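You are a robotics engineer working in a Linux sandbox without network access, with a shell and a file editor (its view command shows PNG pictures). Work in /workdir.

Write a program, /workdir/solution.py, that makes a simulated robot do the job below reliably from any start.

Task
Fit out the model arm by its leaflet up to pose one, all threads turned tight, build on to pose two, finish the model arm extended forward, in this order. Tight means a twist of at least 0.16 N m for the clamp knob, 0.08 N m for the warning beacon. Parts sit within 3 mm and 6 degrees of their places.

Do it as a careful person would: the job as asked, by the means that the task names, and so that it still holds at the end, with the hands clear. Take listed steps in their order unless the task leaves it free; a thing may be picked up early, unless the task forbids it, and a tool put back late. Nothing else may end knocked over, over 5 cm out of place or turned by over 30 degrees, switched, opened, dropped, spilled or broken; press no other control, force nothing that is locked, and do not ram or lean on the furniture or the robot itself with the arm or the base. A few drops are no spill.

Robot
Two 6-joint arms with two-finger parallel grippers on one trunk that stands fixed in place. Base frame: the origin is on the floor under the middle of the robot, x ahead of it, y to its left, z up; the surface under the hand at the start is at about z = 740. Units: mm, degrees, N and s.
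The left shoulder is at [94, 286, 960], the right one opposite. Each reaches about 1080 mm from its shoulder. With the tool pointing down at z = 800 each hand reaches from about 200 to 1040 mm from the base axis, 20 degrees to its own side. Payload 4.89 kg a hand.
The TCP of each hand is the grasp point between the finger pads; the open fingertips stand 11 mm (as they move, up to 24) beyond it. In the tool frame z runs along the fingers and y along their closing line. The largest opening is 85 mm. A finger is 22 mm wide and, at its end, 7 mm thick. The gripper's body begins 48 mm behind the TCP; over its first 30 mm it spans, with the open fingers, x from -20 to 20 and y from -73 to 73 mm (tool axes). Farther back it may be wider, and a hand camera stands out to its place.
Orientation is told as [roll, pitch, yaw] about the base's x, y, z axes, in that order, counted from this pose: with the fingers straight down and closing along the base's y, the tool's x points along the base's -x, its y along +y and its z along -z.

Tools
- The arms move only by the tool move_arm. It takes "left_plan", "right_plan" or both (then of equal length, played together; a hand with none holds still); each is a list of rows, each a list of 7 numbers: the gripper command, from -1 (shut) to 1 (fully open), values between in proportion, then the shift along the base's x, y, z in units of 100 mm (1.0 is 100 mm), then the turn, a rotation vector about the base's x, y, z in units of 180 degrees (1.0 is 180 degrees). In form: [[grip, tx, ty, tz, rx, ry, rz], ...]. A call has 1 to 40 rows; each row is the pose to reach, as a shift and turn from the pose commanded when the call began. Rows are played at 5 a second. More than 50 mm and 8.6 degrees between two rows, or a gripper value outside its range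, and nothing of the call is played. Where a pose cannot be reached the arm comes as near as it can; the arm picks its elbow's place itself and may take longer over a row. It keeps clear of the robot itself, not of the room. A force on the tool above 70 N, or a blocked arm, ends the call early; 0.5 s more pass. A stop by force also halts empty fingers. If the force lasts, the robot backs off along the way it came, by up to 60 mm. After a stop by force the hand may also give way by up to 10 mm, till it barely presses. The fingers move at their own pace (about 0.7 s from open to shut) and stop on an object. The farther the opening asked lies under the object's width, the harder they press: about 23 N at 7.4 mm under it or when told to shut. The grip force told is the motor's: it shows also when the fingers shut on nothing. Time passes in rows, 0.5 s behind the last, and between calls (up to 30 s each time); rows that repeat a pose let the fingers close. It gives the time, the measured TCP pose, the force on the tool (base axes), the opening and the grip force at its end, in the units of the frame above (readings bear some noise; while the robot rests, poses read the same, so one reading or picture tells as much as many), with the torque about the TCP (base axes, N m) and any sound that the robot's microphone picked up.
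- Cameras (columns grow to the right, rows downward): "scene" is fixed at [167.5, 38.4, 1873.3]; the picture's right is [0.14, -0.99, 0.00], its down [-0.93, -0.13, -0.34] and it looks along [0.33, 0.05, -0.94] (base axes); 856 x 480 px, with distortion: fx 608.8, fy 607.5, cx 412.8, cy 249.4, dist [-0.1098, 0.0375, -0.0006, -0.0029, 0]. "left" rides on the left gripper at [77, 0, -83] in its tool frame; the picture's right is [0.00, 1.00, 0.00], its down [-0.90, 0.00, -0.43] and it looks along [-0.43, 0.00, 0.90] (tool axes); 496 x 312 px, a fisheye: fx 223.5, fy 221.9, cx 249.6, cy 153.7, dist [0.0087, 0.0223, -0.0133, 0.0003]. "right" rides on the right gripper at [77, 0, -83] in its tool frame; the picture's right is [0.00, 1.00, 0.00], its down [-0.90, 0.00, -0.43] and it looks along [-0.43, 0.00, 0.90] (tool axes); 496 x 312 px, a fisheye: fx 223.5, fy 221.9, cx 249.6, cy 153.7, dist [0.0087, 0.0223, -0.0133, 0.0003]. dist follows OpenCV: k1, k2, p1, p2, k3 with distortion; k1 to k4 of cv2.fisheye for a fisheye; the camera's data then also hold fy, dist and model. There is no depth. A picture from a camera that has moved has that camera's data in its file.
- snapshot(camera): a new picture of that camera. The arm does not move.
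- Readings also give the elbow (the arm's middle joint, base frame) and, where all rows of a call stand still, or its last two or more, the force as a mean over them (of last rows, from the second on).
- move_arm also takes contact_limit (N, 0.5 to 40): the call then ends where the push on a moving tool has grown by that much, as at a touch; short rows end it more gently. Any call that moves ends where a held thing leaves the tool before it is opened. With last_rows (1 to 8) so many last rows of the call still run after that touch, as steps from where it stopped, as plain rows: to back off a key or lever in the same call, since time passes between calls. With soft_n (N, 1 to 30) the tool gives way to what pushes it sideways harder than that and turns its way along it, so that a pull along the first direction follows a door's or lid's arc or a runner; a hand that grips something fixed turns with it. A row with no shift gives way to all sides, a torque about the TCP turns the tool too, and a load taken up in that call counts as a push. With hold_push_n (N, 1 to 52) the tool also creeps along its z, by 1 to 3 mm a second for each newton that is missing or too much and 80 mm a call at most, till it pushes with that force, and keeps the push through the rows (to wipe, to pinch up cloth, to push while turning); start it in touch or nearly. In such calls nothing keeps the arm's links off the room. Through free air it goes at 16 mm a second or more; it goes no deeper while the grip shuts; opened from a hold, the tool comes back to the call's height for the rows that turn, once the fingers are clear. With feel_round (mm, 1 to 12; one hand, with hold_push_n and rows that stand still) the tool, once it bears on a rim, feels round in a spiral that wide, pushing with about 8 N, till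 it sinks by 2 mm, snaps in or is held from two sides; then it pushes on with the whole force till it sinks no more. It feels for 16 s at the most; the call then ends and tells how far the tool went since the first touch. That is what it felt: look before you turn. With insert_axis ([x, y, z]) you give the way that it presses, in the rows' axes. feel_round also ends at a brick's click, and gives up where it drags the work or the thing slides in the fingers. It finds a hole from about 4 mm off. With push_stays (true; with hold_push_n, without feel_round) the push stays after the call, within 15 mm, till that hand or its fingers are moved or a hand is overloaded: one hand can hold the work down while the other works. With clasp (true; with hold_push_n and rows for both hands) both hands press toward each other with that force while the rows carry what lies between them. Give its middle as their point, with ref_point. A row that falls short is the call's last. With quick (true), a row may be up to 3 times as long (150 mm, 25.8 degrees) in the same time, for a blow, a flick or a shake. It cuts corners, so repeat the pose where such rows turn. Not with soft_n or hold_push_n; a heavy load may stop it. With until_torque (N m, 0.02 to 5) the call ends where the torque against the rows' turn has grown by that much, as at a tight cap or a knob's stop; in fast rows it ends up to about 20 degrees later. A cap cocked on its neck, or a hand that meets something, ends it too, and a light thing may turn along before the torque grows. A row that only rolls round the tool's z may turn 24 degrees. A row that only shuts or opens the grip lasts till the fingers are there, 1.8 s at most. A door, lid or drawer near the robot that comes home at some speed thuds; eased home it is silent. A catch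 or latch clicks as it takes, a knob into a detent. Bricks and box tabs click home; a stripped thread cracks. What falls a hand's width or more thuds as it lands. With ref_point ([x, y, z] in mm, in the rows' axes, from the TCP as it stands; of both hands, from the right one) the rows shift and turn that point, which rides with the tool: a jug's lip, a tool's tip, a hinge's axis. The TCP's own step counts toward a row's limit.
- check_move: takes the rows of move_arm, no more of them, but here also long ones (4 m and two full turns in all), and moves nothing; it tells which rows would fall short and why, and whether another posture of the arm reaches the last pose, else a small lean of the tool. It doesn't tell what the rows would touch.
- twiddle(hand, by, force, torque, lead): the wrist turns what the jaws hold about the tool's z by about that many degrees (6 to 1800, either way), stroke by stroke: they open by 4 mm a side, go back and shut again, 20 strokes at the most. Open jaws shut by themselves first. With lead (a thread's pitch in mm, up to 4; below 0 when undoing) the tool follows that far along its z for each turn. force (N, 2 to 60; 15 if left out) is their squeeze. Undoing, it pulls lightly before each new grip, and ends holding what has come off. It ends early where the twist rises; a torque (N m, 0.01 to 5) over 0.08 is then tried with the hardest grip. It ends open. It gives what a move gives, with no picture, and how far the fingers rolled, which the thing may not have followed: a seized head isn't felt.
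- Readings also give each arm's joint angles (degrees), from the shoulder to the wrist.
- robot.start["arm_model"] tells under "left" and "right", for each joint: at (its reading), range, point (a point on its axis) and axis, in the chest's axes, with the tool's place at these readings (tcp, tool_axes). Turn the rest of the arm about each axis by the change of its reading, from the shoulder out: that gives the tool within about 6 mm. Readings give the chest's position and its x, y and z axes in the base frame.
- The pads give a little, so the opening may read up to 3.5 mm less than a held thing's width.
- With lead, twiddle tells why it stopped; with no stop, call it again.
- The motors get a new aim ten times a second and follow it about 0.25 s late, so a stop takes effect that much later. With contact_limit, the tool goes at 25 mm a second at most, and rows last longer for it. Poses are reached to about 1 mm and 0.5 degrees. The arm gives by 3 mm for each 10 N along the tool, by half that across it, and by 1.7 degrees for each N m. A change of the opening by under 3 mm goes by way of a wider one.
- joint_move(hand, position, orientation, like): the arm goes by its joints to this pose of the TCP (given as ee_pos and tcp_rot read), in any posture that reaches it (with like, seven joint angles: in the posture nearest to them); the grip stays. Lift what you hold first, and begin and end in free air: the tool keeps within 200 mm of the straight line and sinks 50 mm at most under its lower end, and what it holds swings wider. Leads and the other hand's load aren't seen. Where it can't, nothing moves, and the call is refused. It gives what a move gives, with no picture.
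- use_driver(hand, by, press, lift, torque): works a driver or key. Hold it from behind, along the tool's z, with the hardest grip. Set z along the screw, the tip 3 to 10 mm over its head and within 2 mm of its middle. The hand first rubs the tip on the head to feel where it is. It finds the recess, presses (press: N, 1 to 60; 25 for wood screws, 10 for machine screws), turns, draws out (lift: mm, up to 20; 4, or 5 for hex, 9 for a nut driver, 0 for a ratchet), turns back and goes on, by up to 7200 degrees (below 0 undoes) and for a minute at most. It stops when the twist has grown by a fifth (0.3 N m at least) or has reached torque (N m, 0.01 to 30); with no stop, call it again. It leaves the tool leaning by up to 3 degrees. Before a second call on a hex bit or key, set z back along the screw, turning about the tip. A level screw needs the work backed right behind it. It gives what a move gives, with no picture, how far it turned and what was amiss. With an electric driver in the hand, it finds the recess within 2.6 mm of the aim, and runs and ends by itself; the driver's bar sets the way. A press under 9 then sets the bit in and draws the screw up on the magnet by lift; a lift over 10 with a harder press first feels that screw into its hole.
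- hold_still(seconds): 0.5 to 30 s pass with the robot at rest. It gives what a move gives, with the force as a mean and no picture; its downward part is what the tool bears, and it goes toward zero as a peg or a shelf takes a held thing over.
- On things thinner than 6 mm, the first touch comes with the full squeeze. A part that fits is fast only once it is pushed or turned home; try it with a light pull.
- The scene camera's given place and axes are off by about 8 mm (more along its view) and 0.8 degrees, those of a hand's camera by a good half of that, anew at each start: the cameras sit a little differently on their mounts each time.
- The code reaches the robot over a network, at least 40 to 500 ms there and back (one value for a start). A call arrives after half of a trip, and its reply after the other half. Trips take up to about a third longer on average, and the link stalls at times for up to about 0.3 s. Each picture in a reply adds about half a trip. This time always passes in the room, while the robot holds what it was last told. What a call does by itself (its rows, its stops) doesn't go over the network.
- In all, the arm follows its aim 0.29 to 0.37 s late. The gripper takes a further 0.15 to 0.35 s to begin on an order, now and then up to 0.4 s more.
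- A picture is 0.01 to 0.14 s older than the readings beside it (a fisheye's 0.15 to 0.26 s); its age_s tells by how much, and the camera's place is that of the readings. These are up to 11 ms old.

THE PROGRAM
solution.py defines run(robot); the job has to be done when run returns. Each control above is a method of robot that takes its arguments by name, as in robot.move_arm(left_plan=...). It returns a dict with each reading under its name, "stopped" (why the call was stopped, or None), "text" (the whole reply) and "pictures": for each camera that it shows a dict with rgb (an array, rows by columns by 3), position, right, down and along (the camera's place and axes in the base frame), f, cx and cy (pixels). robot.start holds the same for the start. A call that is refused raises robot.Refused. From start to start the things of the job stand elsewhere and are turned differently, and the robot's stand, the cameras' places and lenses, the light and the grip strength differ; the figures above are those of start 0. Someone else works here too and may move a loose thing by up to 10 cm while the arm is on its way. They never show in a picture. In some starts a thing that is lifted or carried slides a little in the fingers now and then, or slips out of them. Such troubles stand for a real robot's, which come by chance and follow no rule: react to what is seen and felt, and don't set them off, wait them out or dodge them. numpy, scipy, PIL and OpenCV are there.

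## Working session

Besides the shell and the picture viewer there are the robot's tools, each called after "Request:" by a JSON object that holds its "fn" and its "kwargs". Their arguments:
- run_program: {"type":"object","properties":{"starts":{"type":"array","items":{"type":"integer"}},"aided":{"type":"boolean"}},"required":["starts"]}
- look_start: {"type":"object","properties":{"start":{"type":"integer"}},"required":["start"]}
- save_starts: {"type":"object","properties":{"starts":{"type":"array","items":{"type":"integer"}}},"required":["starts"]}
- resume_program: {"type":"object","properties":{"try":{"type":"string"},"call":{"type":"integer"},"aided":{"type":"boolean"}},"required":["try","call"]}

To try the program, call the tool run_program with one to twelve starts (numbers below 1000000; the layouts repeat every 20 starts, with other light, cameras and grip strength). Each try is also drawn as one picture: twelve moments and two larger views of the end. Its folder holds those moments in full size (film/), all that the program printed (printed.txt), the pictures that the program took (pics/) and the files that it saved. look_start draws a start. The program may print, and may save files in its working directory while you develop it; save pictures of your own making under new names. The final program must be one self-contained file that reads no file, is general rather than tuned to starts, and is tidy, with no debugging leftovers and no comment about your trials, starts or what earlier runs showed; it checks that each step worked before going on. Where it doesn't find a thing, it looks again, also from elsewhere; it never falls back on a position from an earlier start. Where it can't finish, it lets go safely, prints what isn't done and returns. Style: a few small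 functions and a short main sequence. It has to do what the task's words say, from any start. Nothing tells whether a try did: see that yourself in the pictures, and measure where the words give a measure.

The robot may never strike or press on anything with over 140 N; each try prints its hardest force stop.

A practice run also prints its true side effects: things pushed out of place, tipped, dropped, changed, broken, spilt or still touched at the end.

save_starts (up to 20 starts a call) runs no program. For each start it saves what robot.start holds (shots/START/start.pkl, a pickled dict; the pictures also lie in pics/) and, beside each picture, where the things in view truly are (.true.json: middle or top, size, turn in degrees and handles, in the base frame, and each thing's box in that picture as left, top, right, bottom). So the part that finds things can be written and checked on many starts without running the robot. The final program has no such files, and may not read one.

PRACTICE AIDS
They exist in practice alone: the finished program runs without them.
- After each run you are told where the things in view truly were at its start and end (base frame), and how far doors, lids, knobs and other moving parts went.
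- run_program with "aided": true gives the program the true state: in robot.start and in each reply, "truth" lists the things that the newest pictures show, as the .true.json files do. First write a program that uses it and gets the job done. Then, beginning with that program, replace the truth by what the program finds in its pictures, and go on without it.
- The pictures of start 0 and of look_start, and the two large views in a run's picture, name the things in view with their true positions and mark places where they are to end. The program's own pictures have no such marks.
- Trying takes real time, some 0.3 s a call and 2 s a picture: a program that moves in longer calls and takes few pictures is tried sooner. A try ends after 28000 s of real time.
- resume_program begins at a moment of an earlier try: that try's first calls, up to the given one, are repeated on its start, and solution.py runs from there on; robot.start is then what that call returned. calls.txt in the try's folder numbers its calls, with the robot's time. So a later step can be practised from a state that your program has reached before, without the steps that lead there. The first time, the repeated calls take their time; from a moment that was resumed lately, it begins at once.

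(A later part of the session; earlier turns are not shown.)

View /workdir/v/a.png

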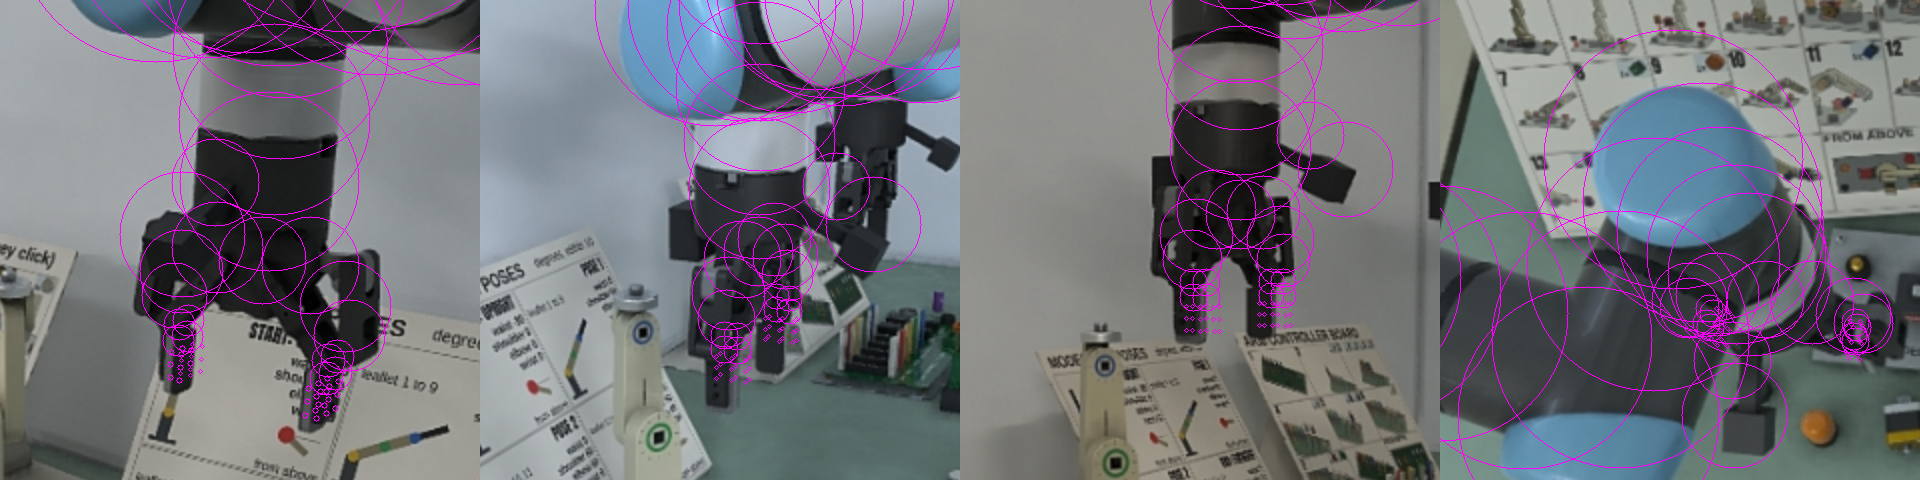

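```bash
cd /workdir; ls -la . src runs; wc -l src/*.py *.py
```

```text
.:
total 116
drwxr-xr-x  8 agent agent 4096 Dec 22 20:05 .
drwxr-xr-x 22 root  root  4096 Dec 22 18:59 ..
-rw-r--r--  1 agent agent 1531 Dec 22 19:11 ba.py
-rw-r--r--  1 agent agent 1943 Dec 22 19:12 basepar.pkl
-rw-r--r--  1 agent agent 2138 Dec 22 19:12 basepar2.pkl
-rw-r--r--  1 agent agent 5448 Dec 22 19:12 fit0.py
-rw-r--r--  1 agent agent 2696 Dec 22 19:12 fitbase.py
-rw-r--r--  1 agent agent 3162 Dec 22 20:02 fitparts.py
-rw-r--r--  1 agent agent 1271 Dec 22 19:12 geo0.py
-rw-r--r--  1 agent agent  369 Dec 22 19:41 last.sh
-rw-r--r--  1 agent agent 2087 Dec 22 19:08 lib0.py
-rw-r--r--  1 agent agent 4217 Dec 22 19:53 lib1.py
-rw-r--r--  1 agent agent 2236 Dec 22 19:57 main.py
-rw-r--r--  1 agent agent  570 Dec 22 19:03 mont.py
-rw-r--r--  1 agent agent  293 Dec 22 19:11 off0.pkl
drwxr-xr-x  2 agent agent 4096 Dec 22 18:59 pics
drwxr-xr-x 13 agent agent 4096 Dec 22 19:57 runs
drwxr-xr-x 22 agent agent 4096 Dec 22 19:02 shots
-rw-r--r--  1 agent agent 6453 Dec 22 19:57 solution.py
drwxr-xr-x  2 agent agent 4096 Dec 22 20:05 src
drwxr-xr-x  3 agent agent 4096 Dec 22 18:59 start0
-rw-r--r--  1 agent agent  762 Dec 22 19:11 t.py
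-rw-r--r--  1 agent agent 1089 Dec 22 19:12 t2.py
-rw-r--r--  1 agent agent 1418 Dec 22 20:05 t3.py
drwxr-xr-x  2 agent agent 4096 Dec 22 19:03 v

runs:
total 52
drwxr-xr-x 13 agent agent 4096 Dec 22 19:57 .
drwxr-xr-x  8 agent agent 4096 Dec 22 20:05 ..
drwxr-xr-x  3 agent agent 4096 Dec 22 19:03 002_start1
drwxr-xr-x  4 agent agent 4096 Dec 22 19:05 003_start0
drwxr-xr-x  4 agent agent 4096 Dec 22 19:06 004_start0
drwxr-xr-x  4 agent agent 4096 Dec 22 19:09 005_start0
drwxr-xr-x  4 agent agent 4096 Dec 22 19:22 006_start0
drwxr-xr-x  4 agent agent 4096 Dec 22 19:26 007_start0
drwxr-xr-x  4 agent agent 4096 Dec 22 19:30 008_start0
drwxr-xr-x  4 agent agent 4096 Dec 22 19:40 009_start0
drwxr-xr-x  4 agent agent 4096 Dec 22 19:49 010_start0
drwxr-xr-x  4 agent agent 4096 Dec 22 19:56 011_start0
drwxr-xr-x  4 agent agent 4096 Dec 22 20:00 012_start0

src:
total 28
drwxr-xr-x 2 agent agent 4096 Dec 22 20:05 .
drwxr-xr-x 8 agent agent 4096 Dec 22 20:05 ..
-rw-r--r-- 1 agent agent 3924 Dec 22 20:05 a_geometry.py
-rw-r--r-- 1 agent agent 7434 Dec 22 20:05 b_kit.py
-rw-r--r-- 1 agent agent 6219 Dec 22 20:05 c_arm.py
  107 src/a_geometry.py
  143 src/b_kit.py
  112 src/c_arm.py
   33 ba.py
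   90 fit0.py
   29 fitbase.py
   40 fitparts.py
   19 geo0.py
   37 lib0.py
   77 lib1.py
   26 main.py
   12 mont.py
  103 solution.py
   14 t.py
   15 t2.py
   24 t3.py
  881 total
```

```bash
cd /workdir; cat src/a_geometry.py src/b_kit.py src/c_arm.py
```

```text
"""Fit out the model arm by its leaflet and its pose card. Units: mm, degrees, N."""
import itertools

import cv2
import numpy as np
from scipy.spatial.transform import Rotation


class Trouble(Exception):
    """A step did not work out."""


# ---------------------------------------------------------------- geometry

def frame(at=(0, 0, 0), turn=(0, 0, 0)):
    """A rigid transform from a position and a rotation vector."""
    pose = np.eye(4)
    pose[:3, :3] = cv2.Rodrigues(np.radians(np.array(turn, float)))[0]
    pose[:3, 3] = at
    return pose


def spin(angle):
    return frame(turn=(0, 0, angle))


def carry(pose, points):
    """Points of a frame (or of a stack of frames), told in the outer frame."""
    return np.asarray(points, float) @ np.swapaxes(pose[..., :3, :3], -1, -2) + pose[..., None, :3, 3]


def unit(vectors):
    return vectors / (np.linalg.norm(vectors, axis=-1, keepdims=True) + 1e-12)


def turn_between(start, end):
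    return Rotation.from_matrix(end[..., :3, :3] @ np.swapaxes(start[..., :3, :3], -1, -2)).as_rotvec(degrees=True)


def angle_between(start, end):
    return np.linalg.norm(turn_between(start, end), axis=-1)


def tool_pose(at, roll=0.0, pitch=0.0, yaw=0.0):
    pose = frame(at)
    pose[:3, :3] = Rotation.from_euler("xyz", [roll, pitch, yaw], degrees=True).as_matrix() * [-1, 1, -1]
    return pose


def circle(radius, corners=32):
    angles = np.arange(corners) * 2 * np.pi / corners
    return radius * np.c_[np.cos(angles), np.sin(angles)]


def oblong(length, width, chamfer=0.0):
    a, b = length / 2, width / 2
    half = [(a, chamfer - b), (a, b - chamfer), (a - chamfer, b), (chamfer - a, b)] if chamfer else [(a, -b), (a, b)]
    return np.r_[half, np.negative(half)]


def link_shape(near_radius, far_radius, length):
    arc = circle(1)[:17]
    return np.r_[far_radius * arc + (0, length), -near_radius * arc]


class Prism:
    """A convex solid: a polygon drawn from z = low to z = high, scaled by taper on the way."""

    def __init__(self, polygon, low, high, colour=None, pose=np.eye(4), taper=1.0):
        n = len(polygon)
        this = np.arange(n)
        after = (this + 1) % n
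        self.colour = colour
        self.corners = carry(pose, np.r_[np.c_[polygon, np.full(n, low)], np.c_[polygon * taper, np.full(n, high)]])
        foot = self.corners[this]
        sides = unit(np.cross(self.corners[after] - foot, self.corners[this + n] - foot))
        self.normals = np.r_[sides, [-pose[:3, 2], pose[:3, 2]]]
        self.offsets = (self.normals * self.corners[np.r_[this, 0, n]]).sum(1)
        self.edges = np.r_[np.c_[this, after], np.c_[this, after] + n, np.c_[after, after + n]]
        self.faces = np.r_[np.c_[this, np.full(n, n)], np.c_[this, np.full(n, n + 1)], np.c_[this, after]]
        self.sharp = self.normals[self.faces].prod(1).sum(1) < 0.5
        self.middle = self.corners.mean(0)
        self.radius = np.linalg.norm(self.corners - self.middle, axis=1).max()

    def distance(self, points):
        """At most the true distance of each point; below zero inside."""
        return (points @ self.normals.T - self.offsets).max(-1)

    def hides(self, eye, points):
        """Which points lie behind this solid, seen from the eye."""
        rate = (points - eye) @ self.normals.T
        meet = (self.offsets - 0.15 - self.normals @ eye) / np.where(rate == 0, 1e-9, rate)
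        enter = np.where(rate < 0, meet, -np.inf).max(1)
        leave = np.where(rate >= 0, meet, np.inf).min(1)
        return (enter < leave) & (enter < 1) & (leave > 0)


def hidden(bodies, eye, points):
    """Which points the bodies, pairs of a pose and its solids, hide from the eye."""
    covered = np.zeros(len(points), bool)
    for pose, solids in bodies:
        local = carry(np.linalg.inv(pose), np.r_[[eye], points])
        for solid in solids:
            covered |= solid.hides(local[0], local[1:])
    return covered


# ---------------------------------------------------------------- the kit

ACROSS = np.array([[0, 0, 1, 0], [1, 0, 0, 0], [0, 1, 0, 0], [0, 0, 0, 1.0]])  # z along a hinge, y along its link
FRONT = (0, -90, 0)  # turns z out of a link's front face


def motor(width, chamfer, colour, length=34, shaft=0, peg=0):
    shape = oblong(width, width, chamfer)
    solids = [Prism(shape, 0, 7, "light"), Prism(shape, 7, length - 8.5, "black"),
              Prism(shape, length - 8.5, length, colour)]
    solids += [Prism(oblong(shaft, shaft), -10, 0, "steel")] if shaft else []
    return solids + ([Prism(circle(peg), length, length + 8, "steel")] if peg else [])


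def model_hand():
    solids = [Prism(oblong(41.5, 25.5), 0, 23, "black")]
    for side in (-1, 1):
        solids += [Prism(oblong(12, 16), 23, 28, "steel", frame((13 * side, 0, 0))),
                   Prism(oblong(6, 11.5), 28, 46, "steel", frame((11 * side, 0, 0)))]
    return solids


def socket(face, height, ring, width):
    pose = frame((0, 0, height)) @ ACROSS
    return [Prism(shape, face - 0.05, face, "steel", pose) for shape in (circle(ring), oblong(width, width))]


# Each link's solids. The base's origin is on the table under the waist; forward is its -y.
LINKS = {
    "base": [Prism(oblong(130, 270), 0, 7.6, "grey", frame((0, 25, 0))),
             Prism(circle(32), 8, 46, "black"),
             Prism(oblong(38, 88), 8, 27.5, "black", frame((0, 44, 0))),
             Prism(oblong(10, 10), 28, 38, "steel", frame((0, 66, 0))),
             Prism(circle(12), 8, 20, "black", frame((25, 128, 0))),
             Prism(circle(4.2), 20, 29.5, "steel", frame((25, 128, 0))),
             Prism(circle(16), 8, 20, "yellow", frame((43, -72, 0))),
             Prism(circle(4.6), 20, 28, "black", frame((43, -72, 0))),
             Prism(circle(4), 8, 20, None, frame((-46, 138, 0))),
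             Prism(circle(4), 8, 20, None, frame((-46, -88, 0)))],
    "waist": [Prism(circle(36), 46, 58, "beige"),
              Prism(circle(26), -34, -17, "beige", frame((0, 0, 90)) @ ACROSS),
              Prism(oblong(10, 40), 58, 90, None, frame((-22, 0, 0)))] + socket(-34, 90, 15, 12),
    "shoulder": [Prism(link_shape(24.7, 21.9, 90), -15, 5, "beige", ACROSS)] + socket(-15, 90, 12.8, 10),
    "elbow": [Prism(link_shape(20.5, 17, 85), 6.2, 23.6, "beige", ACROSS)] + socket(6.2, 85, 9.7, 8),
    "wrist": [Prism(circle(18), 22, 30, "steel", frame((15, 0, 0))),
              Prism(circle(5.5), 30, 37.7, "steel", frame((15, 0, 0))),
              Prism(link_shape(14, 12, 14), 25, 33, None, ACROSS)],
}
# Each joint's place on the link before it, and its axis.
JOINTS = {"waist": ((0, 0, 0), (0, 0, 1)), "shoulder": ((0, 0, 90), (1, 0, 0)),
          "elbow": ((0, 0, 90), (1, 0, 0)), "wrist": ((0, 0, 85), (1, 0, 0))}
START_POSE = {"waist": -30.0, "shoulder": 0.0, "elbow": 0.0, "wrist": 0.0}


class Part:
    """A loose part. Its origin is the middle of the face that it sits on; it goes home along -z."""

    def __init__(self, name, solids, colour, width, middle, folds, link, seat, depth, torque=None):
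        self.name, self.solids, self.colour = name, solids, colour
        self.width, self.middle = width, middle  # across the grip, and the height of the grip's middle
        self.folds = folds  # how many turns about z look alike; 0 for a round part
        self.link, self.seat = link, seat
        self.depth = depth  # how far it slides or screws till it is home
        self.torque = torque  # the twist that makes a threaded part tight
        self.corners = np.concatenate([solid.corners for solid in solids])
        self.pose, self.fitted = None, False

    def alike(self, step=15):
        """The turns about z that leave the part's shape as it is."""
        return np.array([spin(angle) for angle in range(0, 360, 360 // self.folds if self.folds else step)])

    def resting(self, pose, table):
        """The pose, lowered or raised till the part lies on the table."""
        return frame((0, 0, table - carry(pose, self.corners)[:, 2].min())) @ pose


def make_parts():
    knob = [Prism(circle(14), 0, 20, "black")]
    stop = [Prism(circle(13), 0, 12, "red"), Prism(circle(16.8), 12, 19, "red"),
            Prism(circle(16.8), 19, 24, "red", taper=0.65)]
    beacon = [Prism(circle(14.2), 0, 14.5, "black"), Prism(circle(13.5), 14.5, 34, "orange"),
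              Prism(circle(13.5), 34, 41, "orange", taper=0.6)]
    sensor = [Prism(circle(17.9), 0, 16, "purple"), Prism(oblong(9.6, 9.6), 16, 24, "steel")]
    parts = [
        Part("rear clamp knob", knob, "black", 28, 10, 0, "base", frame((-46, 138, 8)), 12, 0.22),
        Part("front clamp knob", knob, "black", 28, 10, 0, "base", frame((-46, -88, 8)), 12, 0.22),
        Part("red motor", motor(35, 4, "red", 36), "red", 35, 18, 4, "base", frame((0, 66, 28)), 10),
        Part("stop button", stop, "red", 34, 15, 0, "base", frame((43, -72, 20)), 8),
        Part("warning beacon", beacon, "orange", 29, 12, 0, "base", frame((25, 128, 20)), 10, 0.13),
        Part("yellow motor", motor(35, 4, "yellow", shaft=10.2, peg=5), "yellow", 35, 17, 4,
             "waist", frame((-34, 0, 90), FRONT), 10),
        Part("white encoder", [Prism(circle(16), 0, 14.5, "light")], "light", 32, 8, 0,
             "waist", frame((-68, 0, 90), FRONT), 8),
        Part("green motor", motor(28, 3.2, "green", shaft=8.2, peg=5), "green", 28, 17, 4,
             "shoulder", frame((-15, 0, 90), FRONT), 10),
        Part("orange encoder", [Prism(circle(13), 0, 14.5, "orange")], "orange", 26, 8, 0,
             "shoulder", frame((-49, 0, 90), FRONT), 8),
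        Part("blue motor", motor(20, 2.5, "blue", shaft=6.3), "blue", 20, 17, 4,
             "elbow", frame((6, 0, 85), FRONT), 10),
        Part("force sensor", sensor, "purple", 36, 8, 4, "wrist", frame((15, 0, 30)), 8),
        Part("model hand", model_hand(), "black", 42, 12, 2, "wrist", frame((15, 0, 46)), 8),
    ]
    return {part.name: part for part in parts}


class World:
    """What is known of the bench: the model, its parts and whatever else stands there."""

    def __init__(self, table):
        self.base = frame((0, 0, table))
        self.angles = dict(START_POSE)
        self.parts = make_parts()
        self.others = []

    @property
    def table(self):
        return self.base[2, 3]

    def links(self, base=None, **angles):
        """Each link's pose, optionally for another place of the base or other joint angles."""
        pose = self.base if base is None else base
        poses = {"base": pose}
        for name, (at, axis) in JOINTS.items():
            poses[name] = pose = pose @ frame(at, np.multiply(axis, angles.get(name, self.angles[name])))
        return poses

    def seat(self, part):
        return self.links()[part.link] @ part.seat

    def model(self, base=None, **angles):
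        """The model with what is fitted to it, as bodies."""
        links = self.links(base, **angles)
        return [(links[name], solids) for name, solids in LINKS.items()] + [
            (links[part.link] @ part.seat, part.solids) for part in self.parts.values() if part.fitted]

    def loose(self):
        return [part for part in self.parts.values() if not part.fitted]

    def bodies(self, but=None, **angles):
        loose = [(part.pose, part.solids) for part in self.loose() if part.pose is not None and part is not but]
        return self.model(**angles) + loose + self.others


# ---------------------------------------------------------------- the robot's arms

UPPER_ARM, FOREARM, WRIST_ASIDE, WRIST_STEP, TOOL_LENGTH = 425.0, 392.0, 134.0, 100.0, 242.0
CAMERA_MOUNT = np.array([[0, -0.9027, -0.4302, 77], [1, 0, 0, 0], [0, -0.4302, 0.9027, -83], [0, 0, 0, 1]])
WIDEST = 85.0


def fingertip(gap):
    """How far the fingertips stand beyond the TCP."""
    return np.sqrt(57.0 ** 2 - (gap / 2 - 5) ** 2) - 32.3


def gripper_balls(gap):
    """The gripper and its camera as balls (x, y, z, radius) in the tool frame, with the room that they need."""
    tip, inner = fingertip(gap), gap / 2
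    balls = [(0, 0, -112, 48), (0, 0, -145, 50), (0, 0, -180, 55), (0, 0, -68, 24),
             (82, 0, -95, 31), (55, 0, -118, 22)]
    for side in (-1, 1):
        balls += [(x, side * (inner + y), tip - z, 1.2) for x in (-11, 0, 11) for y in (0, 7) for z in (0, 8, 16)]
        balls += [(x, side * (inner + 7), tip - z, 9) for x in (-5, 5) for z in (22, 32)]
        balls += [(0, side * (inner + 15), tip - 47, 19), (0, side * (44 + gap / 9), -52, 24), (0, side * 30, -70, 26)]
    return np.array(balls, float)


def gripper_solids(gap):
    """What of the gripper stands in its own camera's view."""
    tip, inner = fingertip(gap), gap / 2
    solids = [Prism(oblong(44, 170), -100, -50)]
    for side in (-1, 1):
        solids += [Prism(oblong(25, 16), tip - 40, tip + 2, None, frame((0, side * (inner + 7), 0))),
                   Prism(oblong(42, 70 - inner), -55, tip - 32, None, frame((0, side * (37 + inner / 2), 0)))]
    return solids


def room(balls, bodies, table):
    """For each set of balls, how much room is left to the bodies and the table."""
    centres, radii = balls[..., :3].reshape(-1, 3), balls[..., 3].ravel()
    left = np.minimum(centres[:, 2] - table - radii, 30.0)
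    for pose, solids in bodies:
        middles = carry(pose, [solid.middle for solid in solids])
        reach = max(np.linalg.norm(m - middles[0]) + solid.radius for m, solid in zip(middles, solids))
        near = np.flatnonzero(np.linalg.norm(centres - middles[0], axis=1) - radii < reach + left)
        local = carry(np.linalg.inv(pose), centres[near])
        for solid in solids:
            left[near] = np.minimum(left[near], solid.distance(local) - radii[near])
    return left.reshape(balls.shape[:-1])


class Kinematics:
    """One arm's joints and links for given tool poses, with the elbow up."""

    def __init__(self, side, start):
        model = start["arm_model"][side]
        self.sign = 1.0 if side == "left" else -1.0
        self.shoulder = np.add(start["chest position"], model["point"][0])
        self.limits = np.delete(model["range"], 2, axis=0)

    def axes(self, at, along):
        """The wrist's centre from the shoulder, and the axes: ahead, aside and of the wrist's middle joint."""
        wrist = at - TOOL_LENGTH * along - self.shoulder
        swing = np.arcsin(np.minimum(WRIST_ASIDE / np.hypot(wrist[:, 0], wrist[:, 1]), 1))
        heading = np.arctan2(wrist[:, 1], wrist[:, 0]) + self.sign * swing
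        ahead = np.c_[np.cos(heading), np.sin(heading), np.zeros(len(at))]
        aside = np.cross((0, 0, 1), ahead)
        return wrist, ahead, aside, unit(np.cross(along, aside))

    def solve(self, poses):
        """The six joint angles for each pose (not a number out of reach), and the links as balls."""
        across, along = poses[:, :3, 0], poses[:, :3, 2]
        wrist, ahead, aside, middle = self.axes(poses[:, :3, 3], along)
        end = wrist - WRIST_STEP * middle
        out, up = (end * ahead).sum(1), end[:, 2]
        cosine = (out ** 2 + up ** 2 - UPPER_ARM ** 2 - FOREARM ** 2) / (2 * UPPER_ARM * FOREARM)
        bend = np.arccos(np.where(abs(cosine) < 1, cosine, np.nan))
        lean = np.arctan2(out, up) - np.arctan2(FOREARM * np.sin(bend), UPPER_ARM + FOREARM * np.cos(bend))
        joints = np.degrees(np.c_[
            -self.sign * np.arctan2(ahead[:, 1], ahead[:, 0]), lean, bend,
            lean + bend + np.arctan2(middle[:, 2], (middle * ahead).sum(1)),
            np.arccos(np.clip(-self.sign * (along * aside).sum(1), -1, 1)),
            self.sign * np.arctan2((across * np.cross(along, middle)).sum(1), -(across * middle).sum(1))])
        elbow = UPPER_ARM * (np.sin(lean)[:, None] * ahead + np.cos(lean)[:, None] * (0, 0, 1))
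        outward = self.sign * aside
        forearm_end = end + 127 * outward
        centres = [wrist + k * along for k in (-25, 25)] + [end + k * middle for k in (-25, 15, 55)]
        centres += [end + k * outward for k in (45, 90, 150)]
        centres += [forearm_end + k * (elbow - forearm_end) for k in (0, 0.15, 0.3, 0.5)]
        centres = np.nan_to_num(np.stack(centres, 1)) + self.shoulder
        return joints, np.concatenate([centres, np.full(centres.shape[:2] + (1,), 60.0)], 2)

    def slack(self, joints):
        """How many degrees the joints stay within their ranges, and away from a stretched elbow or wrist."""
        low = np.maximum(self.limits[:, 0], (-180, -180, 14, -180, 22, -180)) + 4
        high = np.minimum(self.limits[:, 1], (180, 180, 150, 270, 158, 180)) - 4
        return np.nan_to_num(np.minimum(joints - low, high - joints).min(1), nan=-100.0)

    def sweep(self, start, end, step=25.0, turn=5.0):
        """Tool poses along a straight line, rolling the way that the last joint can."""
        rolls = self.solve(np.array([start, end]))[0][:, 5] * self.sign
        tilt = np.degrees(np.arccos(np.clip(start[:3, 2] @ end[:3, 2], -1, 1)))
        length = np.linalg.norm(end[:3, 3] - start[:3, 3])
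        count = int(max(length / step, (tilt + abs(rolls[1] - rolls[0])) / turn + length / 100)) + 1
        share = np.arange(1, count + 1)[:, None] / count
        at = start[:3, 3] + share * (end[:3, 3] - start[:3, 3])
        along = unit(start[:3, 2] + share * (end[:3, 2] - start[:3, 2]))
        middle = self.axes(at, along)[3]
        roll = np.radians(rolls[0] + share * (rolls[1] - rolls[0]))
        across = np.sin(roll) * np.cross(along, middle) - np.cos(roll) * middle
        poses = np.tile(np.eye(4), (count, 1, 1))
        poses[:, :3] = np.stack([across, np.cross(along, across), along, at], 2)
        return poses
```

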